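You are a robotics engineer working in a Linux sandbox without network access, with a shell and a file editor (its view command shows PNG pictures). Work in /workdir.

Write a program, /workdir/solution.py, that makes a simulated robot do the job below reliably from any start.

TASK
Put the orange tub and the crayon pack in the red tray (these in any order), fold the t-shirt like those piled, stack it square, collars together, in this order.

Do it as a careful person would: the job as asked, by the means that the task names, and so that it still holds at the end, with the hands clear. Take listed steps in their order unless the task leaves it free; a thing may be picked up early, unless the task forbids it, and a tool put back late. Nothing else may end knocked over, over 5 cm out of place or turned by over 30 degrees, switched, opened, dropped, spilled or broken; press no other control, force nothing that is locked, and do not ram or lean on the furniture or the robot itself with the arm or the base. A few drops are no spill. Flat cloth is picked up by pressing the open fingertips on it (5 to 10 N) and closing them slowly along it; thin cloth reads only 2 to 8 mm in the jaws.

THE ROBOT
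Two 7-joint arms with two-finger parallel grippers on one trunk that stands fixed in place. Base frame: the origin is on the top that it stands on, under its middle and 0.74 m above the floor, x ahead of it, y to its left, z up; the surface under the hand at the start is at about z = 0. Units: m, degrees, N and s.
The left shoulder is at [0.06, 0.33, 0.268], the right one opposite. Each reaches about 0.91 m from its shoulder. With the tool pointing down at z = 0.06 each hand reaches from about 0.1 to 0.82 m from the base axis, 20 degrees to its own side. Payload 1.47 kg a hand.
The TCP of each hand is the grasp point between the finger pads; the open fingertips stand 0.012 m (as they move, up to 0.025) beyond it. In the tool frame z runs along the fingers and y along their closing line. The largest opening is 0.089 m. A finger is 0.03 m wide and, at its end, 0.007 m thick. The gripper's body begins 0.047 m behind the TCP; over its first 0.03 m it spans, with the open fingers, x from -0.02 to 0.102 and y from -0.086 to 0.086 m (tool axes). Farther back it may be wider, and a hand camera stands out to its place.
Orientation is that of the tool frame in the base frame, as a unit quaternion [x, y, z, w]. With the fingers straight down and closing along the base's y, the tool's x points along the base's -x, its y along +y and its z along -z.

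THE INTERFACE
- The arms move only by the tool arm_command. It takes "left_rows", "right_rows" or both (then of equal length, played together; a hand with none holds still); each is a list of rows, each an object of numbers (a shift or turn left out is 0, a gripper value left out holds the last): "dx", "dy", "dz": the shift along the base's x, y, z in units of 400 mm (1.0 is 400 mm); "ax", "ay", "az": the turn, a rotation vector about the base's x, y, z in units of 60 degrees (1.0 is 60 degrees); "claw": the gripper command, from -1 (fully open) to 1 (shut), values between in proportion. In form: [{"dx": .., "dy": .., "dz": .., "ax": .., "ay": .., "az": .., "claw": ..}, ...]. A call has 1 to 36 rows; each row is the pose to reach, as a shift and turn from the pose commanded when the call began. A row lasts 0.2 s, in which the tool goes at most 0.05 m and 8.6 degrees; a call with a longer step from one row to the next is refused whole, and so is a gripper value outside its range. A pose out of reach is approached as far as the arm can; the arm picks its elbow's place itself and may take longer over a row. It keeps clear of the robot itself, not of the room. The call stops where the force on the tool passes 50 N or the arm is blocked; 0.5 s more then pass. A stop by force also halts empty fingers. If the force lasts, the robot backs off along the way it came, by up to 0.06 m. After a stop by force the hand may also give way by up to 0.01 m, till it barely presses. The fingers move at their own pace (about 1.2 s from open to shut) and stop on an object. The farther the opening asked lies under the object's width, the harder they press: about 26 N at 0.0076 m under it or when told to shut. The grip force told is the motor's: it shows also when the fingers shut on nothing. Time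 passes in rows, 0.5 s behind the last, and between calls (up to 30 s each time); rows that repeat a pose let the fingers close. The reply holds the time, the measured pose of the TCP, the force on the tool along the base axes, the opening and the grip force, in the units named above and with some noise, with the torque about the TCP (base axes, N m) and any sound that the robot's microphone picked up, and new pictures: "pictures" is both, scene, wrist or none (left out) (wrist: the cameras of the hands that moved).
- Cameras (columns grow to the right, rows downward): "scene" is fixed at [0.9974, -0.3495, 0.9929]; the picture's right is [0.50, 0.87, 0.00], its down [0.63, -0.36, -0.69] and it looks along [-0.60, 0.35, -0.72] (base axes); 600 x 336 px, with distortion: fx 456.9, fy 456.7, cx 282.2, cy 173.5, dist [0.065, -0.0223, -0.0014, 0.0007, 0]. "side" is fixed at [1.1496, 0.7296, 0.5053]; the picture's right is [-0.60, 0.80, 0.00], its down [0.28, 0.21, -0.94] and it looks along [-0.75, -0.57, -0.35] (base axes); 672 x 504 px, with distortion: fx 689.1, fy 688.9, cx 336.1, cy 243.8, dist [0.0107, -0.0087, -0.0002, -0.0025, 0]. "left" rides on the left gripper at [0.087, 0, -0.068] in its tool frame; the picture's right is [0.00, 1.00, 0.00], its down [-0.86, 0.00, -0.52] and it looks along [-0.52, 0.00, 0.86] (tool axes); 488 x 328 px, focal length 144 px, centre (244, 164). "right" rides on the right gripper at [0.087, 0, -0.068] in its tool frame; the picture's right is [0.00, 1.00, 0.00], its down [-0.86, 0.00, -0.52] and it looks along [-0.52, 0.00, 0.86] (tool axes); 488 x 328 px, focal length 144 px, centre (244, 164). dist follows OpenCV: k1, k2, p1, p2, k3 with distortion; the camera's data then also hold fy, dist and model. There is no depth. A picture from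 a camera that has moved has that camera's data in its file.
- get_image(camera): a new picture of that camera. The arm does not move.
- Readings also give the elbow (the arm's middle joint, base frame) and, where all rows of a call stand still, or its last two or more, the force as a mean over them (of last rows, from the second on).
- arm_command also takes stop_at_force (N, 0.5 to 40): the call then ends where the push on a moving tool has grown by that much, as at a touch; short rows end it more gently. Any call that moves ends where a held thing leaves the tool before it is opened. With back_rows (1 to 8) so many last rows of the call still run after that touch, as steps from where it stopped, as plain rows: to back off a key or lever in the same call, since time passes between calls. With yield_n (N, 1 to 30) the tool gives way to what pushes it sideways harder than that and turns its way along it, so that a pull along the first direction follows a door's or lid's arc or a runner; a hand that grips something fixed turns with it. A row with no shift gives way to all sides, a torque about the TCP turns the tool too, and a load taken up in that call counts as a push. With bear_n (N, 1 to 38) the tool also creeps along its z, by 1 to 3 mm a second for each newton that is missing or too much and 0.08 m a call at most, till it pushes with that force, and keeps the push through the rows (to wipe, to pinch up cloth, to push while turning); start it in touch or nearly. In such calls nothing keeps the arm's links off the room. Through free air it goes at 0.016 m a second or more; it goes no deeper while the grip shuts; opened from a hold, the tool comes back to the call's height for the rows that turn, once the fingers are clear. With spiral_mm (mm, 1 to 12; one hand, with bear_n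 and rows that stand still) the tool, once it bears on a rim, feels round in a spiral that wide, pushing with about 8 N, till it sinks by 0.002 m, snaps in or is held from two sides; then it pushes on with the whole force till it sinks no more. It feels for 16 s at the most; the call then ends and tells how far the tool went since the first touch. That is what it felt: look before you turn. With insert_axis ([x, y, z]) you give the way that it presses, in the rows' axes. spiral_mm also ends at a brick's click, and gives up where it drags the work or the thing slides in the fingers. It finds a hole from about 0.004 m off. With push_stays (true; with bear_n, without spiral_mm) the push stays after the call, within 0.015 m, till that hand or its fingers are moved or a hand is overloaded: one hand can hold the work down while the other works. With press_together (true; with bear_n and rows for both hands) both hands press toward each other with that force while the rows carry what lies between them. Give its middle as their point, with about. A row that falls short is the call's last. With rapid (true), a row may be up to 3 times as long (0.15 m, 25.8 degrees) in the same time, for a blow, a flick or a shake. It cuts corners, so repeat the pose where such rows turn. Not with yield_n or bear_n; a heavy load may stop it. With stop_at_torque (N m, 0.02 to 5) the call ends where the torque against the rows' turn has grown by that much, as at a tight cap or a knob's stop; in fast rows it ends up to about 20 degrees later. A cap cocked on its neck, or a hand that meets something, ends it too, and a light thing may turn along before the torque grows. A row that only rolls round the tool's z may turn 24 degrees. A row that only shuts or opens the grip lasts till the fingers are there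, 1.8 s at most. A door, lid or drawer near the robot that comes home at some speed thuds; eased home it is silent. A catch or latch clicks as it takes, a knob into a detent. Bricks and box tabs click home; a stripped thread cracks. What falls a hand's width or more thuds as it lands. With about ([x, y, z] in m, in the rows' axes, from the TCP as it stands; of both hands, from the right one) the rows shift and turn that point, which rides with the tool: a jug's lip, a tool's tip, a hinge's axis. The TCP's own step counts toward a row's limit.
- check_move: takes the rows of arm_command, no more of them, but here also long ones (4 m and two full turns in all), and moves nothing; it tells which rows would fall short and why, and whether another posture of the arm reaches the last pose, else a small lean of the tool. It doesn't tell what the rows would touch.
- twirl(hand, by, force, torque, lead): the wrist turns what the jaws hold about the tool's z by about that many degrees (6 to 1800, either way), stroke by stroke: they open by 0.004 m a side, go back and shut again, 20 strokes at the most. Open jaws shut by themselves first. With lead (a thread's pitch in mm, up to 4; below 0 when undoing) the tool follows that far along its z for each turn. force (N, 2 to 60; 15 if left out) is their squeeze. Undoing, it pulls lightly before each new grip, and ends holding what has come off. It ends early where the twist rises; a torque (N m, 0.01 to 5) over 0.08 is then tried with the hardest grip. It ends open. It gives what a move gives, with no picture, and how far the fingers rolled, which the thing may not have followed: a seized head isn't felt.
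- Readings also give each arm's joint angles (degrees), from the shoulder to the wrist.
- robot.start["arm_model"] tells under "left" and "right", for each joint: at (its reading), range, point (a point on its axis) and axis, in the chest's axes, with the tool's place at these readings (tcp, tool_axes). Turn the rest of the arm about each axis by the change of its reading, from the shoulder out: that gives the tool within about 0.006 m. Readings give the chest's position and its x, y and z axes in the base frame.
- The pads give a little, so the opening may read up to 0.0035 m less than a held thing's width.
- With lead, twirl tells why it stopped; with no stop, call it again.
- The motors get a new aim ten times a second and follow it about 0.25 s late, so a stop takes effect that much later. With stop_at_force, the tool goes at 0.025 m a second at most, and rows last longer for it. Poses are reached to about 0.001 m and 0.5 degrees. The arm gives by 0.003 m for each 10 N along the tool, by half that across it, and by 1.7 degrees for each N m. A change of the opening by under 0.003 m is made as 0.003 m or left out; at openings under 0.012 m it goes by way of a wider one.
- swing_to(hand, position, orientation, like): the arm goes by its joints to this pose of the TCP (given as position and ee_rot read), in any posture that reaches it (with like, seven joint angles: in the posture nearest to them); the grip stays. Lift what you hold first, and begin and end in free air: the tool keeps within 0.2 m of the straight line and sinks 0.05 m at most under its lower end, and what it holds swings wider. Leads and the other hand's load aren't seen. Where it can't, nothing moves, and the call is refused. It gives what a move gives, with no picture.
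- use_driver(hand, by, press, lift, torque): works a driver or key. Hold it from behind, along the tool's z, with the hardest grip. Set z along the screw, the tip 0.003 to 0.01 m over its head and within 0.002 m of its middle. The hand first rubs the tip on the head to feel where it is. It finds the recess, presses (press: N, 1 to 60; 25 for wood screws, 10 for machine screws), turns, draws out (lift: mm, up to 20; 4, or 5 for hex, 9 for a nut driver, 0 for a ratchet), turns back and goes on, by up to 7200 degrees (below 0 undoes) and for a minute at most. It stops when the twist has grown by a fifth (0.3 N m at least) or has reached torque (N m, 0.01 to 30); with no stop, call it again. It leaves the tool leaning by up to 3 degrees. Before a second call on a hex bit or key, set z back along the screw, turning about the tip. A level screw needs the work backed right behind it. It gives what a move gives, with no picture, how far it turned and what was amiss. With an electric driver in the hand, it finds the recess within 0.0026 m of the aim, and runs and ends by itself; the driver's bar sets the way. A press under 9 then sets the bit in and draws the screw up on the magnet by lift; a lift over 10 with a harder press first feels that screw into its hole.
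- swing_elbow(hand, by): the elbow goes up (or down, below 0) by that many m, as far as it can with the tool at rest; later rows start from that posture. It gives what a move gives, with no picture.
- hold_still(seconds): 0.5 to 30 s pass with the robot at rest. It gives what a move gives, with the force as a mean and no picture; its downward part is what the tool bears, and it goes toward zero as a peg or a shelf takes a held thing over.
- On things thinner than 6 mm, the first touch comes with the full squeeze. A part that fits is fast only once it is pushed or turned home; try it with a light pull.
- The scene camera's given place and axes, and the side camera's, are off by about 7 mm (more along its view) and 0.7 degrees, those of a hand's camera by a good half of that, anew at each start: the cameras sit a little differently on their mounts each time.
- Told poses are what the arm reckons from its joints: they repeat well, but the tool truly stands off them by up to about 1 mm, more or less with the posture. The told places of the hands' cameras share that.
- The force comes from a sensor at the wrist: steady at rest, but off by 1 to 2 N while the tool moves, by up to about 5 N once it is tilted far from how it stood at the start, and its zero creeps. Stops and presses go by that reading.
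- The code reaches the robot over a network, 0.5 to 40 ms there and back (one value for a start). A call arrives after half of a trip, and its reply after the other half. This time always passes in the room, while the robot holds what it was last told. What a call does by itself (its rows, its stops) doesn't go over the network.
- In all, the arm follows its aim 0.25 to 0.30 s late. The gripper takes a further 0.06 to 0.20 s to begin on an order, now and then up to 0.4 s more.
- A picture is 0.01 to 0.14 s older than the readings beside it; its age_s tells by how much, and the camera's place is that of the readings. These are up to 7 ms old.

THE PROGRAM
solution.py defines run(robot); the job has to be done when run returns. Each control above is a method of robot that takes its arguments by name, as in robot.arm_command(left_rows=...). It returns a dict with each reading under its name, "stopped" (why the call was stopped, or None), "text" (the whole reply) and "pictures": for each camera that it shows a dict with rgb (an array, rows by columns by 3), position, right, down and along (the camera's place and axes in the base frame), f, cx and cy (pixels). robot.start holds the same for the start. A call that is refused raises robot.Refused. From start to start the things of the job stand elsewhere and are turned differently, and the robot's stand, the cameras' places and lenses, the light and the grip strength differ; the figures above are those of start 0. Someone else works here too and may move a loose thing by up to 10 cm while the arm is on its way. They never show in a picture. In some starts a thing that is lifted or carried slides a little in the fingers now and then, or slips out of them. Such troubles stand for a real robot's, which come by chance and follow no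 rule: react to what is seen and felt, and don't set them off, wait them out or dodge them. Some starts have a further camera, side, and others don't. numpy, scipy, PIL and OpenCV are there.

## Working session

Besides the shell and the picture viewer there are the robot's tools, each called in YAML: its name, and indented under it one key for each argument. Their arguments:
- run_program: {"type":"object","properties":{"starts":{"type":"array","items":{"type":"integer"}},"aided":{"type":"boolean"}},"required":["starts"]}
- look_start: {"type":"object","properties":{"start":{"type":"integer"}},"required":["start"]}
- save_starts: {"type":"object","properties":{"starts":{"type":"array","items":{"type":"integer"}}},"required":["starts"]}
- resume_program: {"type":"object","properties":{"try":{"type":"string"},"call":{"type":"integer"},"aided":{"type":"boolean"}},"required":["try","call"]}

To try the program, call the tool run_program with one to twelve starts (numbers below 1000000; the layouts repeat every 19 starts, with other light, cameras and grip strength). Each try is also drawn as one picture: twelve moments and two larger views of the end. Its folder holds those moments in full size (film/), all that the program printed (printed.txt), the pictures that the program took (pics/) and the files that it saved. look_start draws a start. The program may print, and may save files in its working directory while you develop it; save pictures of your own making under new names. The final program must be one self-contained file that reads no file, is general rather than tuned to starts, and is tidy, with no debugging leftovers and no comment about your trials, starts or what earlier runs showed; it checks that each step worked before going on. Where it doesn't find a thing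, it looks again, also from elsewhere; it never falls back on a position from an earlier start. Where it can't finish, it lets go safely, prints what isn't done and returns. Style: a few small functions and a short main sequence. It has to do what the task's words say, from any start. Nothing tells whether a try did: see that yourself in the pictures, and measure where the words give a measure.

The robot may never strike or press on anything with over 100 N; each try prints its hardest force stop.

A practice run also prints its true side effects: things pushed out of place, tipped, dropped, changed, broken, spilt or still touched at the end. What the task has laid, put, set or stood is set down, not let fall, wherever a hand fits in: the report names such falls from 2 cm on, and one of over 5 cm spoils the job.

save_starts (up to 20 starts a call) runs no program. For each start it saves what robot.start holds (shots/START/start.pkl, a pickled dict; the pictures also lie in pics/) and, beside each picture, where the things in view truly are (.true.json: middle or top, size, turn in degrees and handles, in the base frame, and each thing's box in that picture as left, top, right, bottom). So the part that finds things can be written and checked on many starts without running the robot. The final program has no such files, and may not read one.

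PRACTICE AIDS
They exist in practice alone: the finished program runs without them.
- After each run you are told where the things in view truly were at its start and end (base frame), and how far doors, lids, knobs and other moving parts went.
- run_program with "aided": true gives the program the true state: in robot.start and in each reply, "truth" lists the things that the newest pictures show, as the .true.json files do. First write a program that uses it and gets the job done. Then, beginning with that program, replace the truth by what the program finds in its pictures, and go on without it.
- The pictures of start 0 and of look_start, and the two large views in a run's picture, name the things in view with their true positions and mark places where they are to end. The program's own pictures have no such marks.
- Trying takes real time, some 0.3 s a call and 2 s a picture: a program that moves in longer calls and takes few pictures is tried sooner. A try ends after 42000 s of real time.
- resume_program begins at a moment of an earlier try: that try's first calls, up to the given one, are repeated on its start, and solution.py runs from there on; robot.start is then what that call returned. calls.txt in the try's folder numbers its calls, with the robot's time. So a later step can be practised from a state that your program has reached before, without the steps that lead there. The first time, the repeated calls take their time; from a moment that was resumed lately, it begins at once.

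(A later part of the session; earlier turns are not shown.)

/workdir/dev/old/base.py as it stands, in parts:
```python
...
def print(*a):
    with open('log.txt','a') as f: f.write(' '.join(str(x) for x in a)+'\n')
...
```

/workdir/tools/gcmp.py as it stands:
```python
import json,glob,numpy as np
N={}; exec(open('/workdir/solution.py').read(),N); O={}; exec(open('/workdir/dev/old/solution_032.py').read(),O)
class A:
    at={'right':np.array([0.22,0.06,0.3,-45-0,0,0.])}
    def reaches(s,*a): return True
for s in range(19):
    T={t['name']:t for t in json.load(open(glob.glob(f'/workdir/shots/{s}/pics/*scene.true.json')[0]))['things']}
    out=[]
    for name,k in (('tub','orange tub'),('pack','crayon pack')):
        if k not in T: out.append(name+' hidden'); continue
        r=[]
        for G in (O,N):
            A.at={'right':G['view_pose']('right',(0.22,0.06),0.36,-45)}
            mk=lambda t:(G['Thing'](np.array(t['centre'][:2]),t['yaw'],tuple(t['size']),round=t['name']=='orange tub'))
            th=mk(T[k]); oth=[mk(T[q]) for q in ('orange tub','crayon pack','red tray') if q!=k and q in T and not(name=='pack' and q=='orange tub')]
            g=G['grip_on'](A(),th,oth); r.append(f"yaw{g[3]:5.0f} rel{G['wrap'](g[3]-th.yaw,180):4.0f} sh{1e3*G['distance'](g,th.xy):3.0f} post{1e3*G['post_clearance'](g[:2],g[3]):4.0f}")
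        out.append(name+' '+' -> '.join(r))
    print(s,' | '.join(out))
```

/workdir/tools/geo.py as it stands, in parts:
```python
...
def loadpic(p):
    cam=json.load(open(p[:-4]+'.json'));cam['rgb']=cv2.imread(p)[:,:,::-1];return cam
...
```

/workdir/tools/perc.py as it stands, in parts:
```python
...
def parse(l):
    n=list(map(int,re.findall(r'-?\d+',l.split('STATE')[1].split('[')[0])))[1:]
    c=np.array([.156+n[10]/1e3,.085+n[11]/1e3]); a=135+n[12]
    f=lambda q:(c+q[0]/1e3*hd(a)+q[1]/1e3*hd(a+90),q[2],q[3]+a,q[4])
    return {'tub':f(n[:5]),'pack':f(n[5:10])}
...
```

```bash
cd /workdir; sed -i "s|T={t\['name'\]:t for t in json.load(open(glob.glob(f'/workdir/shots/{s}/pics/\*scene.true.json')\[0\]))\['things'\]}|T={t['name']:t for f in glob.glob(f'/workdir/shots/{s}/pics/*.true.json') for t in json.load(open(f))['things']}; T.setdefault('red tray',dict(name='red tray',centre=[.156,.085],yaw=135,size=[.17,.11,.03]))|" tools/gcmp.py; python3 tools/gcmp.py
```

```text
0 tub yaw  -45 rel -86 sh  0 post 333 -> yaw  -49 rel  90 sh  0 post 339 | pack yaw  -89 rel   0 sh  0 post 122 -> yaw  -89 rel   0 sh  0 post 122
1 tub yaw  -45 rel  21 sh  0 post 234 -> yaw  -51 rel  15 sh  0 post 236 | pack yaw -244 rel   0 sh  0 post   3 -> yaw -244 rel   0 sh  0 post   3
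2 tub yaw  -45 rel  -5 sh  0 post 201 -> yaw  -40 rel  -0 sh  0 post 195 | pack yaw  -87 rel   0 sh  0 post  18 -> yaw  -87 rel   0 sh  0 post  18
3 tub yaw  -45 rel -78 sh  0 post 191 -> yaw  -42 rel -75 sh  0 post 186 | pack yaw  -44 rel  -0 sh  0 post 126 -> yaw  -44 rel  -0 sh  0 post 126
4 tub yaw  -45 rel -58 sh  0 post 113 -> yaw  -47 rel -60 sh  0 post 116 | pack yaw -215 rel   0 sh  0 post  41 -> yaw -215 rel   0 sh  0 post  41
5 tub yaw  -45 rel  35 sh  0 post 151 -> yaw  -50 rel  30 sh  0 post 153 | pack yaw  -84 rel  -0 sh  0 post 154 -> yaw  -84 rel  -0 sh  0 post 154
6 tub yaw  -45 rel -62 sh  0 post 152 -> yaw  -43 rel -60 sh  0 post 149 | pack yaw  -31 rel   0 sh  0 post 275 -> yaw  -31 rel   0 sh  0 post 275
7 tub yaw  -45 rel  42 sh  0 post 150 -> yaw  -42 rel  45 sh  0 post 147 | pack yaw   -7 rel   0 sh  0 post 181 -> yaw   -7 rel   0 sh  0 post 181
8 tub yaw  -45 rel  47 sh  0 post 266 -> yaw  -47 rel  45 sh  0 post 269 | pack yaw  -31 rel   0 sh  0 post 149 -> yaw  -31 rel   0 sh  0 post 149
9 tub yaw  -45 rel  51 sh  0 post 284 -> yaw  -51 rel  45 sh  0 post 293 | pack yaw -241 rel   0 sh  0 post  39 -> yaw -241 rel   0 sh  0 post  39
10 tub yaw  -45 rel -81 sh  0 post 218 -> yaw  -39 rel -75 sh  0 post 209 | pack yaw   19 rel  -0 sh  0 post 122 -> yaw   19 rel  -0 sh  0 post 122
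11 tub yaw   30 rel -66 sh  0 post 113 -> yaw   36 rel -60 sh  0 post 113 | pack yaw  -71 rel   0 sh  0 post 164 -> yaw  -71 rel   0 sh  0 post 164
12 tub yaw  -45 rel  39 sh  0 post 177 -> yaw  -39 rel  45 sh  0 post 168 | pack yaw  -60 rel   0 sh  0 post 136 -> yaw  -60 rel   0 sh  0 post 136
13 tub yaw  -45 rel -64 sh  0 post  73 -> yaw  -41 rel -60 sh  0 post  71 | pack yaw    7 rel   0 sh  0 post 147 -> yaw    7 rel   0 sh  0 post 147
14 tub yaw  -45 rel -64 sh  0 post 209 -> yaw  -41 rel -60 sh  0 post 209 | pack yaw  -10 rel  -0 sh  0 post  77 -> yaw  -10 rel  -0 sh  0 post  77
15 tub yaw  -45 rel  78 sh  0 post 308 -> yaw  -48 rel  75 sh  0 post 312 | pack yaw -156 rel   0 sh  0 post 166 -> yaw -156 rel   0 sh  0 post 166
16 tub yaw  -45 rel -81 sh  0 post 239 -> yaw  -39 rel -75 sh  0 post 238 | pack yaw -128 rel   0 sh  0 post 115 -> yaw -128 rel   0 sh  0 post 115
17 tub yaw  -45 rel -60 sh  0 post  87 -> yaw  -45 rel -60 sh  0 post  87 | pack yaw -129 rel  -0 sh  0 post 230 -> yaw -129 rel  -0 sh  0 post 230
18 tub yaw  -45 rel   5 sh  0 post 101 -> yaw  -50 rel   0 sh  0 post 104 | pack yaw  -62 rel   0 sh  0 post 211 -> yaw  -62 rel   0 sh  0 post 211
```

```bash
cd /workdir; cat dev/p[0-6]_*.py dev/xbase.py dev/x7.py > solution.py; python3 -c "import ast;ast.parse(open('solution.py').read())"
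```

```text
(no output)
```

run_program:
  starts: [0,1,2,3,4,5,6,7,8,9,10,11]
  aided: true

```text
start 0: the program ran to its end; ended at 61 s after 52 calls; force stops 0; side effects: none; picture: runs/035_start0/film.png
truly, at the start (base frame, m): orange tub middle [0.47, 0.014, 0.021], turned 41.0 degrees; odds tray top [0.156, 0.085, 0.004], turned 135.0 degrees; crayon pack middle [0.232, -0.11, 0.011], turned -89.0 degrees; blue t-shirt middle [0.452, 0.326, 0.002], its own corners (two of the hem, then the upper outer ends) [[0.498, 0.045, 0.002], [0.733, 0.28, 0.002], [0.549, 0.586, 0.003], [0.192, 0.229, 0.003]], the middle of its top edge [0.308, 0.47, 0.002], 100% lying open; red tray middle [0.156, 0.085, 0.015], turned 135.0 degrees
truly, at the end (base frame, m): orange tub middle [0.206, 0.061, 0.025], turned 103.0 degrees; odds tray top [0.156, 0.086, 0.004], turned 135.0 degrees; crayon pack middle [0.193, 0.057, 0.057], turned -64.0 degrees; blue t-shirt middle [0.452, 0.326, 0.002], its own corners (two of the hem, then the upper outer ends) [[0.498, 0.045, 0.002], [0.733, 0.28, 0.002], [0.549, 0.586, 0.003], [0.192, 0.229, 0.003]], the middle of its top edge [0.308, 0.47, 0.002], 100% lying open; red tray middle [0.156, 0.086, 0.015], turned 135.0 degrees; folded blue t-shirt middle [0.728, 0.637, 0.031], turned 49.0 degrees; folded blue t-shirt middle [0.722, 0.65, 0.01], turned 46.0 degrees

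start 1: the program ran to its end; ended at 201 s after 173 calls; force stops 0; side effects: odds tray was pushed out of place; picture: runs/035_start1/film.png
truly, at the start (base frame, m): orange tub middle [0.369, 0.062, 0.021], turned -66.0 degrees; odds tray top [0.156, 0.085, 0.004], turned 135.0 degrees; crayon pack middle [0.093, -0.078, 0.011], turned -64.0 degrees; blue t-shirt middle [0.452, 0.326, 0.002], its own corners (two of the hem, then the upper outer ends) [[0.498, 0.045, 0.002], [0.733, 0.28, 0.002], [0.549, 0.586, 0.003], [0.192, 0.229, 0.003]], the middle of its top edge [0.308, 0.47, 0.002], 100% lying open; folded blue t-shirt middle [0.787, 0.526, 0.031], turned 15.0 degrees; folded blue t-shirt middle [0.79, 0.534, 0.01], turned 12.0 degrees
truly, at the end (base frame, m): orange tub middle [0.133, -0.026, 0.025], turned 107.0 degrees; odds tray top [0.15, 0.03, 0.004], turned -134.0 degrees; crayon pack middle [0.211, 0.035, 0.024], turned 46.0 degrees; blue t-shirt middle [0.452, 0.326, 0.002], its own corners (two of the hem, then the upper outer ends) [[0.498, 0.045, 0.002], [0.733, 0.28, 0.002], [0.549, 0.586, 0.003], [0.192, 0.229, 0.003]], the middle of its top edge [0.308, 0.47, 0.002], 100% lying open; folded blue t-shirt middle [0.787, 0.526, 0.031], turned 15.0 degrees; folded blue t-shirt middle [0.79, 0.534, 0.01], turned 12.0 degrees; red tray middle [0.15, 0.03, 0.015], turned -134.0 degrees

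start 2: the program ran to its end; ended at 73 s after 65 calls; force stops 0; side effects: odds tray was pushed out of place; picture: runs/035_start2/film.png
truly, at the start (base frame, m): orange tub middle [0.344, -0.029, 0.021], turned 140.0 degrees; odds tray top [0.156, 0.085, 0.004], turned 135.0 degrees; crayon pack middle [0.134, -0.064, 0.011], turned -87.0 degrees; blue t-shirt middle [0.44, 0.292, 0.002], its own corners (two of the hem, then the upper outer ends) [[0.49, 0.011, 0.002], [0.722, 0.249, 0.002], [0.535, 0.553, 0.003], [0.182, 0.192, 0.003]], the middle of its top edge [0.295, 0.434, 0.002], 100% lying open; red tray middle [0.156, 0.085, 0.015], turned 135.0 degrees
truly, at the end (base frame, m): orange tub middle [0.268, 0.039, 0.025], turned 133.0 degrees; odds tray top [0.213, 0.069, 0.004], turned 139.0 degrees; crayon pack middle [0.231, 0.094, 0.015], turned -43.0 degrees; blue t-shirt middle [0.44, 0.292, 0.002], its own corners (two of the hem, then the upper outer ends) [[0.49, 0.011, 0.002], [0.722, 0.249, 0.002], [0.535, 0.553, 0.003], [0.182, 0.192, 0.003]], the middle of its top edge [0.295, 0.434, 0.002], 100% lying open; red tray middle [0.213, 0.069, 0.015], turned 139.0 degrees; folded blue t-shirt middle [0.759, 0.508, 0.031], turned 38.0 degrees; folded blue t-shirt middle [0.763, 0.525, 0.01], turned 35.0 degrees

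start 3: the program ran to its end; ended at 98 s after 79 calls; force stops 0; side effects: crayon pack was let fall 3 cm into its place; picture: runs/035_start3/film.png
truly, at the start (base frame, m): orange tub middle [0.316, 0.031, 0.021], turned -147.0 degrees; odds tray top [0.156, 0.085, 0.004], turned 135.0 degrees; crayon pack middle [0.261, -0.139, 0.011], turned 136.0 degrees; blue t-shirt middle [0.419, 0.307, 0.002], its own corners (two of the hem, then the upper outer ends) [[0.454, 0.023, 0.002], [0.699, 0.249, 0.002], [0.527, 0.562, 0.002], [0.156, 0.22, 0.003]], the middle of its top edge [0.282, 0.456, 0.002], 100% lying open; folded blue t-shirt middle [0.773, 0.546, 0.031], turned 24.0 degrees; red tray middle [0.156, 0.085, 0.015], turned 135.0 degrees
truly, at the end (base frame, m): orange tub middle [0.205, 0.082, 0.025], turned -139.0 degrees; odds tray top [0.157, 0.088, 0.004], turned 136.0 degrees; crayon pack middle [0.142, 0.072, 0.037], turned -178.0 degrees; blue t-shirt middle [0.419, 0.307, 0.002], its own corners (two of the hem, then the upper outer ends) [[0.454, 0.023, 0.002], [0.699, 0.249, 0.002], [0.527, 0.562, 0.002], [0.156, 0.22, 0.003]], the middle of its top edge [0.282, 0.456, 0.002], 100% lying open; red tray middle [0.157, 0.088, 0.015], turned 136.0 degrees; folded blue t-shirt middle [0.773, 0.546, 0.031], turned 24.0 degrees; folded blue t-shirt middle [0.775, 0.556, 0.01], turned 22.0 degrees

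start 4: the program ran to its end; ended at 151 s after 123 calls; force stops 0; side effects: none; picture: runs/035_start4/film.png
truly, at the start (base frame, m): orange tub middle [0.258, -0.052, 0.021], turned 13.0 degrees; odds tray top [0.156, 0.085, 0.004], turned 135.0 degrees; crayon pack middle [0.137, -0.093, 0.011], turned 145.0 degrees; blue t-shirt middle [0.42, 0.321, 0.002], its own corners (two of the hem, then the upper outer ends) [[0.474, 0.041, 0.002], [0.702, 0.283, 0.002], [0.51, 0.583, 0.003], [0.163, 0.216, 0.003]], the middle of its top edge [0.272, 0.46, 0.002], 100% lying open; red tray middle [0.156, 0.085, 0.015], turned 135.0 degrees
truly, at the end (base frame, m): orange tub middle [0.114, 0.132, 0.025], turned -5.0 degrees; odds tray top [0.164, 0.102, 0.004], turned 134.0 degrees; crayon pack middle [0.18, 0.061, 0.015], turned 153.0 degrees; blue t-shirt middle [0.42, 0.321, 0.002], its own corners (two of the hem, then the upper outer ends) [[0.474, 0.041, 0.002], [0.702, 0.283, 0.002], [0.51, 0.583, 0.003], [0.163, 0.216, 0.003]], the middle of its top edge [0.272, 0.46, 0.002], 100% lying open; red tray middle [0.164, 0.102, 0.015], turned 134.0 degrees; folded blue t-shirt middle [0.779, 0.535, 0.031], turned 60.0 degrees; folded blue t-shirt middle [0.769, 0.544, 0.01], turned 57.0 degrees

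start 5: the program ran to its end; ended at 128 s after 143 calls; force stops 0; side effects: none; picture: runs/035_start5/film.png
truly, at the start (base frame, m): orange tub middle [0.314, 0.127, 0.021], turned 100.0 degrees; odds tray top [0.156, 0.085, 0.004], turned 135.0 degrees; crayon pack middle [0.254, -0.128, 0.011], turned 96.0 degrees; blue t-shirt middle [0.452, 0.326, 0.002], its own corners (two of the hem, then the upper outer ends) [[0.498, 0.045, 0.002], [0.733, 0.28, 0.002], [0.549, 0.586, 0.003], [0.192, 0.229, 0.003]], the middle of its top edge [0.308, 0.47, 0.002], 100% lying open; red tray middle [0.156, 0.085, 0.015], turned 135.0 degrees; folded blue t-shirt middle [0.75, 0.562, 0.031], turned 54.0 degrees
truly, at the end (base frame, m): orange tub middle [0.185, 0.012, 0.025], turned 159.0 degrees; odds tray top [0.177, 0.058, 0.004], turned 135.0 degrees; crayon pack middle [0.21, 0.045, 0.024], turned -52.0 degrees; blue t-shirt middle [0.452, 0.326, 0.002], its own corners (two of the hem, then the upper outer ends) [[0.498, 0.045, 0.002], [0.733, 0.28, 0.002], [0.549, 0.586, 0.003], [0.192, 0.229, 0.003]], the middle of its top edge [0.308, 0.47, 0.002], 100% lying open; red tray middle [0.177, 0.058, 0.015], turned 135.0 degrees; folded blue t-shirt middle [0.75, 0.562, 0.031], turned 54.0 degrees; folded blue t-shirt middle [0.74, 0.572, 0.01], turned 52.0 degrees

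start 6: the program ran to its end; ended at 176 s after 167 calls; force stops 0; side effects: crayon pack was let fall 5 cm into its place; picture: runs/035_start6/film.png
truly, at the start (base frame, m): orange tub middle [0.282, 0.012, 0.021], turned 17.0 degrees; odds tray top [0.156, 0.085, 0.004], turned 135.0 degrees; crayon pack middle [0.42, 0.053, 0.011], turned -31.0 degrees; blue t-shirt middle [0.452, 0.326, 0.002], its own corners (two of the hem, then the upper outer ends) [[0.498, 0.045, 0.002], [0.733, 0.28, 0.002], [0.549, 0.586, 0.003], [0.192, 0.229, 0.003]], the middle of its top edge [0.308, 0.47, 0.002], 100% lying open; folded blue t-shirt middle [0.721, 0.635, 0.031], turned 46.0 degrees; folded blue t-shirt middle [0.719, 0.648, 0.01], turned 43.0 degrees; red tray middle [0.156, 0.085, 0.015], turned 135.0 degrees
truly, at the end (base frame, m): orange tub middle [0.14, 0.137, 0.025], turned 21.0 degrees; odds tray top [0.171, 0.108, 0.004], turned 137.0 degrees; crayon pack middle [0.205, 0.097, 0.015], turned -18.0 degrees; blue t-shirt middle [0.452, 0.326, 0.002], its own corners (two of the hem, then the upper outer ends) [[0.498, 0.045, 0.002], [0.733, 0.28, 0.002], [0.549, 0.586, 0.003], [0.192, 0.229, 0.002]], the middle of its top edge [0.308, 0.47, 0.002], 100% lying open; red tray middle [0.171, 0.108, 0.015], turned 137.0 degrees; folded blue t-shirt middle [0.721, 0.635, 0.031], turned 46.0 degrees; folded blue t-shirt middle [0.719, 0.648, 0.01], turned 43.0 degrees

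start 7: the program ran to its end; ended at 205 s after 161 calls; force stops 0; side effects: odds tray was pushed out of place; odds tray is still touched; orange tub was let fall 3 cm into its place; crayon pack was let fall 3 cm into its place; picture: runs/035_start7/film.png
truly, at the start (base frame, m): orange tub middle [0.294, -0.102, 0.021], turned -87.0 degrees; odds tray top [0.156, 0.085, 0.004], turned 135.0 degrees; crayon pack middle [0.355, -0.007, 0.011], turned 173.0 degrees; blue t-shirt middle [0.428, 0.323, 0.002], its own corners (two of the hem, then the upper outer ends) [[0.471, 0.041, 0.002], [0.709, 0.274, 0.002], [0.528, 0.582, 0.003], [0.167, 0.229, 0.003]], the middle of its top edge [0.286, 0.468, 0.002], 100% lying open; folded blue t-shirt middle [0.787, 0.503, 0.031], turned 45.0 degrees; folded blue t-shirt middle [0.786, 0.517, 0.01], turned 42.0 degrees
truly, at the end (base frame, m): orange tub middle [0.153, 0.043, 0.025], turned -99.0 degrees; odds tray top [0.088, 0.06, 0.004], turned 138.0 degrees; crayon pack middle [0.094, 0.067, 0.015], turned 70.0 degrees; blue t-shirt middle [0.428, 0.323, 0.002], its own corners (two of the hem, then the upper outer ends) [[0.471, 0.041, 0.002], [0.709, 0.274, 0.002], [0.528, 0.582, 0.003], [0.167, 0.229, 0.003]], the middle of its top edge [0.286, 0.468, 0.002], 100% lying open; folded blue t-shirt middle [0.787, 0.503, 0.031], turned 45.0 degrees; red tray middle [0.088, 0.06, 0.015], turned 138.0 degrees; folded blue t-shirt middle [0.786, 0.517, 0.01], turned 42.0 degrees

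start 8: the program ran to its end; ended at 150 s after 134 calls; force stops 0; side effects: none; picture: runs/035_start8/film.png
truly, at the start (base frame, m): orange tub middle [0.401, 0.014, 0.021], turned -92.0 degrees; odds tray top [0.156, 0.085, 0.004], turned 135.0 degrees; crayon pack middle [0.309, -0.066, 0.011], turned -31.0 degrees; blue t-shirt middle [0.452, 0.326, 0.002], its own corners (two of the hem, then the upper outer ends) [[0.498, 0.045, 0.002], [0.733, 0.28, 0.002], [0.549, 0.586, 0.003], [0.192, 0.229, 0.003]], the middle of its top edge [0.308, 0.47, 0.002], 100% lying open
truly, at the end (base frame, m): orange tub middle [0.092, 0.085, 0.025], turned -102.0 degrees; odds tray top [0.125, 0.062, 0.004], turned 142.0 degrees; crayon pack middle [0.146, 0.032, 0.015], turned -47.0 degrees; blue t-shirt middle [0.452, 0.326, 0.002], its own corners (two of the hem, then the upper outer ends) [[0.498, 0.045, 0.002], [0.733, 0.28, 0.002], [0.549, 0.586, 0.003], [0.192, 0.229, 0.003]], the middle of its top edge [0.308, 0.47, 0.002], 100% lying open; red tray middle [0.125, 0.062, 0.015], turned 142.0 degrees; folded blue t-shirt middle [0.805, 0.54, 0.031], turned 64.0 degrees; folded blue t-shirt middle [0.796, 0.55, 0.01], turned 62.0 degrees

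start 9: the program ran to its end; ended at 90 s after 67 calls; force stops 0; side effects: none; picture: runs/035_start9/film.png
truly, at the start (base frame, m): orange tub middle [0.425, -0.014, 0.021], turned 84.0 degrees; odds tray top [0.156, 0.085, 0.004], turned 135.0 degrees; crayon pack middle [0.122, -0.103, 0.011], turned 119.0 degrees; blue t-shirt middle [0.455, 0.283, 0.002], its own corners (two of the hem, then the upper outer ends) [[0.504, 0.002, 0.002], [0.737, 0.24, 0.002], [0.55, 0.543, 0.003], [0.197, 0.183, 0.003]], the middle of its top edge [0.31, 0.425, 0.002], 100% lying open; folded blue t-shirt middle [0.71, 0.609, 0.031], turned 25.0 degrees; folded blue t-shirt middle [0.712, 0.619, 0.01], turned 22.0 degrees; red tray middle [0.156, 0.085, 0.015], turned 135.0 degrees
truly, at the end (base frame, m): orange tub middle [0.125, 0.113, 0.025], turned -134.0 degrees; odds tray top [0.156, 0.086, 0.004], turned 135.0 degrees; crayon pack middle [0.197, 0.019, 0.041], turned 165.0 degrees; blue t-shirt middle [0.455, 0.283, 0.002], its own corners (two of the hem, then the upper outer ends) [[0.504, 0.002, 0.002], [0.737, 0.24, 0.002], [0.55, 0.543, 0.003], [0.197, 0.183, 0.003]], the middle of its top edge [0.31, 0.425, 0.002], 100% lying open; red tray middle [0.156, 0.086, 0.015], turned 135.0 degrees; folded blue t-shirt middle [0.71, 0.609, 0.031], turned 25.0 degrees; folded blue t-shirt middle [0.712, 0.619, 0.01], turned 22.0 degrees

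start 10: the program ran to its end; ended at 66 s after 54 calls; force stops 0; side effects: crayon pack was let fall 4 cm into its place; picture: runs/035_start10/film.png
truly, at the start (base frame, m): orange tub middle [0.356, -0.005, 0.021], turned -144.0 degrees; odds tray top [0.156, 0.085, 0.004], turned 135.0 degrees; crayon pack middle [0.257, -0.129, 0.011], turned 19.0 degrees; blue t-shirt middle [0.456, 0.276, 0.002], its own corners (two of the hem, then the upper outer ends) [[0.505, -0.005, 0.002], [0.738, 0.232, 0.002], [0.552, 0.536, 0.003], [0.198, 0.176, 0.003]], the middle of its top edge [0.312, 0.418, 0.002], 100% lying open; red tray middle [0.156, 0.085, 0.015], turned 135.0 degrees
truly, at the end (base frame, m): orange tub middle [0.219, 0.062, 0.025], turned 170.0 degrees; odds tray top [0.154, 0.082, 0.004], turned 136.0 degrees; crayon pack middle [0.153, 0.05, 0.015], turned -35.0 degrees; blue t-shirt middle [0.456, 0.276, 0.002], its own corners (two of the hem, then the upper outer ends) [[0.505, -0.005, 0.002], [0.738, 0.232, 0.002], [0.552, 0.536, 0.003], [0.198, 0.176, 0.003]], the middle of its top edge [0.312, 0.418, 0.002], 100% lying open; red tray middle [0.154, 0.082, 0.015], turned 136.0 degrees; folded blue t-shirt middle [0.789, 0.558, 0.031], turned 70.0 degrees; folded blue t-shirt middle [0.783, 0.57, 0.01], turned 67.0 degrees

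start 11: the program ran to its end; ended at 207 s after 176 calls; force stops 0; side effects: none; picture: runs/035_start11/film.png
truly, at the start (base frame, m): orange tub middle [0.248, 0.146, 0.021], turned -84.0 degrees; odds tray top [0.156, 0.085, 0.004], turned 135.0 degrees; crayon pack middle [0.305, 0.015, 0.011], turned -71.0 degrees; blue t-shirt middle [0.452, 0.326, 0.002], its own corners (two of the hem, then the upper outer ends) [[0.498, 0.045, 0.002], [0.733, 0.28, 0.002], [0.549, 0.586, 0.003], [0.192, 0.229, 0.003]], the middle of its top edge [0.308, 0.47, 0.002], 100% lying open; red tray middle [0.156, 0.085, 0.015], turned 135.0 degrees
truly, at the end (base frame, m): orange tub middle [0.108, 0.073, 0.025], turned -15.0 degrees; odds tray top [0.153, 0.064, 0.004], turned 138.0 degrees; crayon pack middle [0.169, 0.049, 0.015], turned -44.0 degrees; blue t-shirt middle [0.452, 0.326, 0.002], its own corners (two of the hem, then the upper outer ends) [[0.498, 0.045, 0.002], [0.733, 0.28, 0.002], [0.549, 0.586, 0.003], [0.192, 0.229, 0.003]], the middle of its top edge [0.308, 0.47, 0.002], 100% lying open; red tray middle [0.153, 0.064, 0.015], turned 138.0 degrees; folded blue t-shirt middle [0.759, 0.601, 0.031], turned 42.0 degrees; folded blue t-shirt middle [0.761, 0.616, 0.01], turned 39.0 degrees
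```

```bash
cd /workdir; for s in 0 1 2 3 4 5 6 7 8 9 10 11; do echo "== $s"; grep -E 'DROP|STATE|FAILED' runs/035_start$s/log.txt | cut -c1-130; done
```

```text
== 0
DROP 0 tub -59 -11
   STATE 0 tub(-53,-15,z25,y-34,t0) pack(-191,84,z11,y-44,t0) tray(0,0,y0,t0) ['pack'] h 0.042 0.022
   STATE 1 tub(-53,-15,z25,y-34,t0) pack(28,2,z15,y1,t0) tray(0,0,y0,t0) [] h 0.042 0.022
DROP 1 pack -54 -4
FAILED not found: tub
== 1
DROP 0 tub -42 -30
   STATE 0 tub(-51,25,z25,y-62,t0) pack(-67,162,z11,y-20,t0) tray(1,0,y1,t0) ['pack'] h 0.042 0.022
   STATE 1 tub(-51,25,z25,y-62,t0) pack(34,1,z15,y0,t0) tray(1,1,y1,t0) [] h 0.042 0.022
DROP 1 pack -59 -23
   STATE 0 tub(-48,31,z25,y-63,t0) pack(-38,-6,z24,y-14,t90) tray(2,2,y1,t0) [] h 0.042 0.04
   STATE 0 tub(-49,31,z25,y-61,t0) pack(-38,-6,z24,y-14,t90) tray(2,2,y1,t0) [] h 0.042 0.04
   STATE 0 tub(-49,24,z25,y-62,t0) pack(-41,-21,z24,y6,t90) tray(2,2,y1,t0) [] h 0.042 0.04
DROP 4 tub -15 5
   STATE 0 tub(-27,6,z25,y-31,t0) pack(-39,-26,z24,y-1,t90) tray(-6,10,y1,t0) [] h 0.042 0.04
   STATE 0 tub(-23,8,z25,y-34,t0) pack(-39,-26,z24,y-1,t90) tray(-6,10,y1,t0) [] h 0.042 0.04
   STATE 0 tub(-24,3,z25,y-31,t0) pack(-41,-41,z24,y0,t90) tray(-15,9,y0,t0) ['tub', 'pack'] h 0.042 0.04
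   STATE 1 tub(48,0,z25,y56,t0) pack(-41,-41,z24,y0,t90) tray(-15,9,y0,t0) ['pack'] h 0.042 0.04
   STATE 2 tub(48,0,z25,y56,t0) pack(-41,-41,z24,y0,t90) tray(-15,9,y0,t0) ['pack'] h 0.042 0.04
   STATE 3 tub(52,26,z25,y61,t0) pack(-45,40,z24,y0,t90) tray(-6,-55,y-269,t0) [] h 0.042 0.04
== 2
DROP 0 tub -39 -38
   STATE 0 tub(-41,0,z25,y-2,t85) pack(-89,120,z11,y-42,t0) tray(0,0,y0,t0) ['pack'] h 0.044 0.022
   STATE 1 tub(-33,-8,z25,y-6,t85) pack(28,3,z15,y0,t0) tray(0,0,y0,t0) [] h 0.044 0.022
DROP 1 pack -62 -31
   STATE 0 tub(-61,-13,z25,y-5,t85) pack(3,-11,z15,y-2,t0) tray(46,-27,y4,t0) [] h 0.044 0.022
FAILED not found: tray
== 3
DROP 0 tub -57 -25
   STATE 0 tub(22,-18,z25,y19,t85) pack(-231,89,z11,y0,t0) tray(1,0,y1,t0) ['tub', 'pack'] h 0.042 0.022
   STATE 1 tub(-41,0,z25,y-81,t85) pack(-231,90,z11,y0,t0) tray(1,1,y1,t0) ['pack'] h 0.044 0.022
   STATE 2 tub(-40,1,z25,y-81,t85) pack(29,0,z15,y0,t0) tray(2,2,y1,t0) [] h 0.044 0.022
DROP 1 pack -33 30
   STATE 0 tub(-36,-28,z25,y83,t85) pack(-22,25,z24,y-2,t90) tray(2,2,y1,t0) [] h 0.044 0.04
DROP 2 pack -2 29
FAILED not found: tray
== 4
DROP 0 tub -69 -8
   STATE 0 tub(-24,-9,z25,y88,t85) pack(-112,139,z11,y10,t0) tray(0,0,y0,t0) ['tub', 'pack'] h 0.044 0.022
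   STATE 1 tub(33,0,z25,y-3,t85) pack(-113,140,z11,y10,t0) tray(0,0,y0,t0) ['pack'] h 0.042 0.022
   STATE 2 tub(33,0,z25,y-3,t85) pack(-29,0,z15,y0,t0) tray(0,0,y0,t0) [] h 0.042 0.022
DROP 1 pack -49 14
   STATE 0 tub(33,0,z25,y-3,t85) pack(-40,14,z15,y20,t0) tray(0,0,y0,t0) [] h 0.042 0.022
   STATE 0 tub(33,0,z25,y-3,t85) pack(-40,14,z15,y20,t0) tray(0,0,y0,t0) [] h 0.042 0.022
   STATE 0 tub(33,-1,z25,y-3,t85) pack(-40,14,z15,y20,t0) tray(0,0,y0,t0) [] h 0.042 0.022
DROP 4 tub -62 -50
   STATE 0 tub(56,16,z25,y46,t85) pack(-41,16,z15,y19,t0) tray(0,1,y0,t0) [] h 0.042 0.022
   STATE 0 tub(56,16,z25,y46,t85) pack(-41,16,z15,y19,t0) tray(0,1,y0,t0) [] h 0.042 0.022
   STATE 0 tub(56,15,z25,y41,t85) pack(-40,16,z15,y19,t0) tray(8,16,y-1,t0) [] h 0.042 0.022
== 5
DROP 0 tub -55 -35
   STATE 0 tub(-39,1,z25,y2,t85) pack(-219,81,z11,y-39,t0) tray(0,0,y0,t0) ['pack'] h 0.042 0.022
   STATE 1 tub(-60,-3,z25,y-3,t85) pack(58,3,z30,y0,t152) tray(0,0,y0,t0) ['pack'] h 0.044 0.022
   STATE 2 tub(-60,-3,z25,y-3,t85) pack(28,2,z30,y0,t152) tray(-1,1,y0,t0) [] h 0.044 0.022
DROP 1 pack -78 -34
   STATE 0 tub(-28,26,z25,y-19,t85) pack(-32,-14,z24,y-7,t90) tray(20,-27,y0,t0) [] h 0.044 0.04
   STATE 0 tub(-28,26,z25,y-19,t85) pack(-32,-14,z24,y-7,t90) tray(20,-27,y0,t0) [] h 0.044 0.04
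   STATE 0 tub(-28,26,z25,y-19,t85) pack(-32,-14,z24,y-7,t90) tray(20,-27,y0,t0) [] h 0.044 0.04
   STATE 0 tub(-28,26,z25,y-19,t85) pack(-32,-14,z24,y-7,t90) tray(20,-27,y0,t0) [] h 0.044 0.04
   STATE 0 tub(-33,26,z25,y60,t85) pack(-32,-14,z24,y-7,t90) tray(20,-27,y0,t0) [] h 0.044 0.04
   STATE 0 tub(-38,26,z25,y24,t85) pack(-32,-14,z24,y-7,t90) tray(20,-27,y0,t0) [] h 0.044 0.04
== 6
DROP 0 tub -24 -56
   STATE 0 tub(-26,-55,z68,y-88,t0) pack(-209,-164,z11,y14,t0) tray(0,0,y0,t0) ['tub', 'pack'] h 0.042 0.022
   STATE 1 tub(38,0,z25,y83,t180) pack(-209,-165,z11,y14,t0) tray(-1,-1,y0,t0) ['pack'] h 0.042 0.022
   STATE 2 tub(38,0,z25,y83,t180) pack(-33,1,z15,y0,t0) tray(-1,0,y0,t0) [] h 0.042 0.022
DROP 1 pack -76 -25
   STATE 0 tub(38,1,z25,y83,t180) pack(-62,-21,z32,y7,t29) tray(2,1,y0,t0) ['pack'] h 0.042 0.022
   STATE 1 tub(38,1,z25,y83,t180) pack(-31,10,z15,y-2,t0) tray(6,8,y2,t0) [] h 0.042 0.022
DROP 2 pack -70 15
   STATE 0 tub(37,1,z25,y84,t180) pack(-58,14,z31,y7,t27) tray(5,7,y1,t0) ['pack'] h 0.042 0.022
   STATE 1 tub(38,1,z25,y83,t180) pack(-32,13,z15,y-1,t0) tray(12,18,y2,t0) [] h 0.042 0.022
   STATE 0 tub(38,0,z25,y83,t180) pack(-32,12,z15,y-1,t0) tray(12,18,y2,t0) [] h 0.042 0.022
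DROP 4 tub -45 -62
   STATE 0 tub(-46,-137,z21,y62,t0) pack(-32,13,z15,y-1,t0) tray(12,19,y2,t0) ['tub'] h 0.042 0.022
   STATE 1 tub(43,0,z25,y63,t0) pack(-32,13,z15,y-1,t0) tray(12,19,y2,t0) [] h 0.042 0.022
   STATE 0 tub(42,1,z25,y64,t0) pack(-33,0,z15,y-1,t0) tray(15,23,y2,t0) [] h 0.042 0.022
DROP 6 pack -64 -26
   STATE 0 tub(42,0,z25,y64,t0) pack(-32,-15,z15,y25,t0) tray(15,22,y2,t0) [] h 0.042 0.022
== 7
DROP 0 tub -32 -18
   STATE 0 tub(-28,-14,z25,y-79,t0) pack(-205,-75,z11,y38,t0) tray(0,0,y0,t0) ['tub', 'pack'] h 0.042 0.022
   STATE 1 tub(-41,3,z25,y13,t0) pack(-206,-74,z11,y38,t0) tray(0,0,y0,t0) ['pack'] h 0.042 0.022
   STATE 2 tub(-42,2,z25,y13,t0) pack(26,1,z15,y0,t0) tray(-1,1,y0,t0) [] h 0.042 0.022
DROP 1 pack -58 -62
   STATE 0 tub(-42,2,z25,y13,t0) pack(-38,-82,z20,y7,t90) tray(-1,1,y0,t0) ['pack'] h 0.042 0.04
   STATE 1 tub(-42,0,z25,y13,t0) pack(5,-66,z20,y0,t90) tray(-66,-29,y0,t0) ['pack'] h 0.042 0.04
   STATE 2 tub(-42,0,z25,y13,t0) pack(43,0,z24,y-90,t90) tray(-66,-30,y0,t0) [] h 0.042 0.04
DROP 2 pack -34 10
   STATE 0 tub(-57,-21,z25,y24,t0) pack(-27,23,z15,y-4,t0) tray(-66,-30,y0,t0) [] h 0.042 0.022
   STATE 0 tub(-58,-20,z25,y24,t0) pack(-26,22,z15,y-4,t0) tray(-66,-29,y0,t0) [] h 0.042 0.022
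DROP 4 tub -59 -26
   STATE 0 tub(-52,-28,z25,y-56,t85) pack(-26,23,z15,y-5,t0) tray(-68,-25,y3,t0) [] h 0.044 0.022
DROP 5 pack -7 -18
   STATE 0 tub(-53,-29,z25,y-56,t85) pack(-8,-11,z28,y-62,t22) tray(-68,-25,y3,t0) [] h 0.042 0.022
   STATE 0 tub(-59,-30,z25,y-57,t85) pack(0,-9,z15,y-68,t0) tray(-68,-25,y3,t0) [] h 0.044 0.022
== 8
DROP 0 tub -91 -21
   STATE 0 tub(-163,-36,z21,y-72,t85) pack(-215,-2,z11,y14,t0) tray(-1,0,y0,t0) ['tub', 'pack'] h 0.042 0.022
   STATE 1 tub(38,4,z25,y-42,t85) pack(-216,0,z11,y13,t0) tray(-2,0,y1,t0) ['pack'] h 0.044 0.022
   STATE 2 tub(38,4,z25,y-42,t85) pack(-32,3,z15,y-1,t0) tray(-2,0,y1,t0) [] h 0.044 0.022
DROP 1 pack -54 -11
   STATE 0 tub(38,4,z25,y-42,t85) pack(-39,-13,z15,y-8,t0) tray(-2,0,y1,t0) [] h 0.044 0.022
   STATE 0 tub(37,6,z25,y-41,t85) pack(-39,-14,z15,y-8,t0) tray(-15,-12,y3,t0) [] h 0.044 0.022
   STATE 0 tub(36,8,z25,y-42,t85) pack(-39,-12,z15,y-8,t0) tray(-28,-21,y4,t0) [] h 0.044 0.022
DROP 4 tub -77 -69
   STATE 0 tub(-71,-60,z72,y-47,t85) pack(-39,-12,z15,y-8,t0) tray(-28,-21,y4,t0) ['tub'] h 0.042 0.022
   STATE 1 tub(39,1,z25,y-64,t180) pack(-39,-12,z15,y-8,t0) tray(-28,-21,y4,t0) [] h 0.042 0.022
   STATE 0 tub(40,2,z25,y-64,t180) pack(-35,10,z15,y-9,t0) tray(-31,-23,y7,t0) [] h 0.042 0.022
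   STATE 0 tub(40,2,z25,y-64,t180) pack(-35,10,z15,y-9,t0) tray(-31,-23,y7,t0) [] h 0.042 0.022
== 9
DROP 0 tub -40 -54
   STATE 0 tub(-19,15,z25,y-18,t85) pack(-108,156,z11,y-16,t0) tray(0,0,y0,t0) ['tub', 'pack'] h 0.044 0.022
   STATE 1 tub(41,3,z25,y-89,t85) pack(-108,156,z11,y-16,t0) tray(0,0,y0,t0) ['pack'] h 0.044 0.022
   STATE 2 tub(41,2,z25,y-89,t85) pack(-31,4,z15,y0,t0) tray(0,0,y0,t0) [] h 0.042 0.022
DROP 1 pack -82 12
FAILED not found: tray
== 10
DROP 0 tub -55 -50
   STATE 0 tub(-50,9,z25,y14,t85) pack(-222,79,z11,y64,t0) tray(0,0,y0,t0) ['pack'] h 0.044 0.022
   STATE 1 tub(-60,-29,z25,y34,t85) pack(22,0,z15,y2,t0) tray(0,0,y0,t0) [] h 0.044 0.022
DROP 1 pack -19 23
FAILED not found: tray
== 11
DROP 0 tub -53 -20
   STATE 0 tub(-29,8,z25,y6,t85) pack(-154,-55,z11,y-26,t0) tray(0,0,y0,t0) ['tub', 'pack'] h 0.042 0.022
   STATE 1 tub(41,2,z25,y88,t85) pack(-155,-55,z11,y-26,t0) tray(0,0,y0,t0) ['pack'] h 0.044 0.022
   STATE 2 tub(41,2,z25,y88,t85) pack(-36,2,z15,y0,t0) tray(0,2,y0,t0) [] h 0.044 0.022
DROP 1 pack -1 -11
   STATE 0 tub(55,8,z25,y-75,t85) pack(-1,-8,z15,y17,t0) tray(0,3,y0,t0) [] h 0.042 0.022
   STATE 0 tub(51,19,z25,y-75,t85) pack(-1,-8,z15,y16,t0) tray(-5,-7,y1,t0) [] h 0.044 0.022
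   STATE 0 tub(50,21,z25,y-76,t85) pack(-1,-7,z15,y16,t0) tray(-12,-21,y2,t0) [] h 0.044 0.022
DROP 4 tub -62 21
   STATE 0 tub(17,30,z25,y-76,t85) pack(-1,-16,z15,y6,t0) tray(-12,-20,y1,t0) [] h 0.044 0.022
DROP 5 pack -44 -67
   STATE 0 tub(17,30,z25,y-76,t85) pack(-50,-77,z29,y-78,t32) tray(-12,-20,y1,t0) ['tub', 'pack'] h 0.044 0.022
   STATE 1 tub(-33,6,z25,y4,t85) pack(-48,-83,z27,y-85,t30) tray(-2,-23,y3,t0) ['pack'] h 0.044 0.022
   STATE 2 tub(-34,6,z25,y5,t85) pack(24,2,z15,y-1,t0) tray(-2,-21,y2,t0) [] h 0.044 0.022
DROP 6 pack -97 -13
   STATE 0 tub(41,25,z25,y28,t85) pack(-104,-14,z30,y14,t33) tray(-3,-22,y2,t0) ['pack'] h 0.042 0.022
   STATE 1 tub(41,25,z25,y28,t85) pack(-104,-14,z30,y14,t33) tray(-3,-22,y2,t0) ['pack'] h 0.042 0.022
   STATE 2 tub(39,23,z25,y27,t85) pack(-21,0,z15,y-2,t0) tray(-3,-21,y3,t0) [] h 0.042 0.022
```

```bash
cd /workdir; cat tools/last.py | head -30; python3 - <<'E'
import glob,cv2,numpy as np
ims=[]
for s in (2,3,9,10):
    R=sorted(glob.glob(f'runs/035_start{s}/pics/*right.png'))
    for f in (R[-5],R[-4]):
        im=cv2.imread(f); cv2.putText(im,f'{s} {f[-13:]}',(5,15),0,0.5,(0,0,0),1); ims.append(im[0:260,60:430])
cv2.imwrite('out/a.png',np.vstack([np.hstack(ims[:4]),np.hstack(ims[4:])]))
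E
```

```text
import sys,glob; sys.path.insert(0,'/workdir/tools'); from geo import *
G={}; exec(''.join(open(f).read() for f in sorted(glob.glob('/workdir/dev/p[0-3]_*.py'))),G)
ld=lambda f:{k:np.array(v) if isinstance(v,list) else v for k,v in loadpic(f).items()}
rows=[]
for spec in sys.argv[2:]:
    s,*idx=spec.split(':'); R=sorted(glob.glob(f'/workdir/runs/{sys.argv[1]}_start{s}/pics/*right.png')); row=[]
    for i in map(int,idx):
        cam=ld(R[i]); c=np.int32(G['project'](cam,[0.16,0.08,0.02])); h=int(0.12*144/(cam['position'][2]-0.02)); c=np.clip(c,h,[488-h,328-h])
        im=np.ascontiguousarray(cam['rgb']).copy(); m=im*0+128
        for n,col in (('tray',(200,0,0)),('tub',(255,160,0)),('pack',(255,255,0))): m[G['colour_mask'](cam,n)>0]=col
        T={n:G['find_solid'](cam,n) for n in ('tub','pack')}
        cut=lambda a:cv2.resize(a[c[1]-h:c[1]+h,c[0]-h:c[0]+h],(300,300),interpolation=cv2.INTER_CUBIC)
        row+=[cut(im),cv2.putText(cut(m),s+' '+' '.join(f'{n} {t.misfit*1e3:.1f}' if t else n+' -' for n,t in T.items()),(3,14),0,0.5,(0,0,255),1)]
    rows.append(np.hstack(row))
save('/workdir/out/c.png',np.vstack(rows))
```

View /workdir/out/a.png

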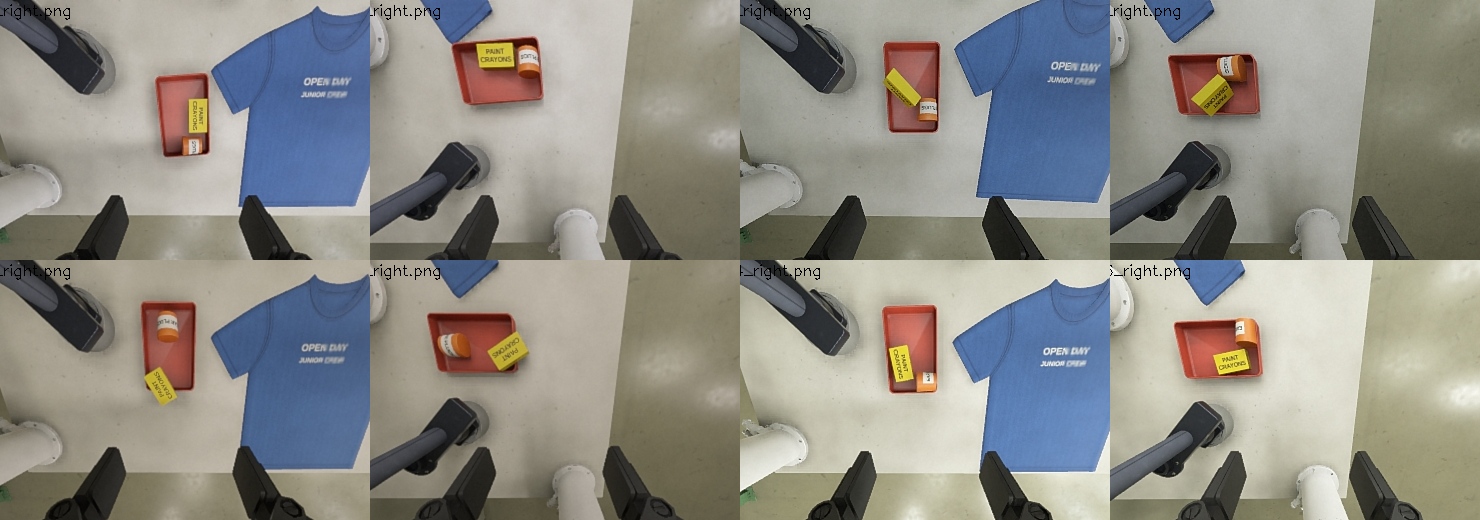

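```bash
cd /workdir; cat > tools/trayfit.py <<'E'
import sys,glob; sys.path.insert(0,'/workdir/tools'); from geo import *
G={}; exec(''.join(open(f).read() for f in sorted(glob.glob('/workdir/dev/p[0-3]_*.py'))),G)
ld=lambda f:{k:np.array(v) if isinstance(v,list) else v for k,v in loadpic(f).items()}
for s in sys.argv[2:]:
    R=sorted(glob.glob(f'/workdir/runs/{sys.argv[1]}_start{s}/pics/*right.png'))
    for f in [R[1]]+R[-5:-1]:
        cam=ld(f); e=G['mount_error'](cam); out=[]
        if e is not None: cam['position']=cam['position']+e@np.array([cam['right'],cam['down'],cam['along']])
        for px in G['blobs'](cam,'tray'):
            t,m=G['fit_solid'](cam,cv2.convexHull(np.int32(px))[:,0].astype(float),(0.17,0.11,0.03),False)
            out.append(f"n{len(px)} {np.round(t.xy,3)} y{t.yaw%180:.0f} mis{m*1e3:.1f}")
        print(s,f[-13:-10],None if e is None else np.round(e*1e3,1),out, G['find_solid'](cam,'tray') is not None)
E
python3 tools/trayfit.py 035 2 3 9 10; tail -12 runs/035_start2/log.txt
```

```text
2 005 [ 0.4 -1.5  0.2] ['n4394 [0.156 0.081] y134 mis4.8'] True
2 068 [ 0.4 -1.5  0.2] ['n1139 [0.213 0.065] y138 mis18.3', 'n90 [0.344 0.009] y163 mis81.4'] False
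2 070 [ 0.4 -1.5  0.2] ['n166 [0.211 0.042] y163 mis114.3', 'n2938 [0.198 0.063] y129 mis18.8'] False
2 073 [ 0.4 -1.2 -0.2] ['n3213 [0.214 0.066] y139 mis26.4', 'n236 [0.31  0.039] y98 mis72.0'] False
2 075 [ 0.5 -1.5 -0.1] ['n2362 [0.214 0.066] y139 mis19.3', 'n100 [0.371 0.063] y152 mis81.0'] False
3 005 [ 0.1 -0.6  5.6] ['n3745 [0.158 0.083] y135 mis4.9'] True
3 086 [ 0.1 -0.6  5.6] ['n1774 [0.16  0.086] y135 mis50.9', 'n534 [0.213 0.005] y121 mis50.8'] False
3 088 [ 0.2 -0.3  5.5] ['n1901 [0.115 0.082] y46 mis60.8', 'n1226 [0.166 0.017] y6 mis49.0'] False
3 091 [ 0.3 -0.3  5.5] [] False
3 093 [ 0.1 -0.6  5.6] ['n1774 [0.162 0.092] y139 mis38.1', 'n1039 [0.219 0.033] y138 mis45.7'] False
9 005 [ 4.5  3.9 -3.3] ['n4367 [0.155 0.083] y135 mis4.9'] True
9 071 [ 4.5  3.9 -3.3] ['n3116 [0.155 0.083] y135 mis13.7'] False
9 074 [ 4.2  4.2 -3.7] ['n3207 [0.155 0.087] y135 mis19.6', 'n34 [ 0.112 -0.063] y11 mis103.5'] False
9 076 [ 4.4  3.9 -3.7] [] False
9 079 [ 4.4  3.9 -3.5] ['n2929 [0.157 0.085] y136 mis11.4'] False
10 005 [-2.7 -0.2 -7.8] ['n4306 [0.156 0.086] y135 mis4.8'] True
10 054 [-2.7 -0.2 -7.8] ['n2672 [0.155 0.115] y40 mis33.1', 'n202 [ 0.194 -0.035] y100 mis68.4'] False
10 056 [-2.5 -0.3 -8.2] ['n2623 [0.149 0.081] y134 mis42.9', 'n429 [ 0.169 -0.008] y8 mis57.3'] False
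10 059 [-2.8 -0.2 -8.1] [] False
10 061 [-2.7 -0.2 -7.8] ['n2670 [0.155 0.084] y137 mis12.5'] False
[55] t=61.5 R [-0.355, 0.265, 0.05] F[-0.2, -0.1, -0.1] op0.0756  
[56] t=63.5 R [-0.352, 0.191, 0.272] F[-0.1, 0.1, 0.2] op0.0888  
[57] get_image right
[58] t=67.1 R [-0.518, 0.158, 0.271] F[0.0, 0.0, 0.0] op0.0888  
[59] get_image right
[60] t=70.6 R [-0.196, 0.12, 0.273] F[-0.3, -0.1, 0.3] op0.0888  
[61] get_image right
[62] t=72.7 R [-0.265, 0.282, 0.272] F[-0.1, 0.0, 0.3] op0.0888  
[63] get_image right
FAILED not found: tray
[64] get_image right
[65] get_image scene
```

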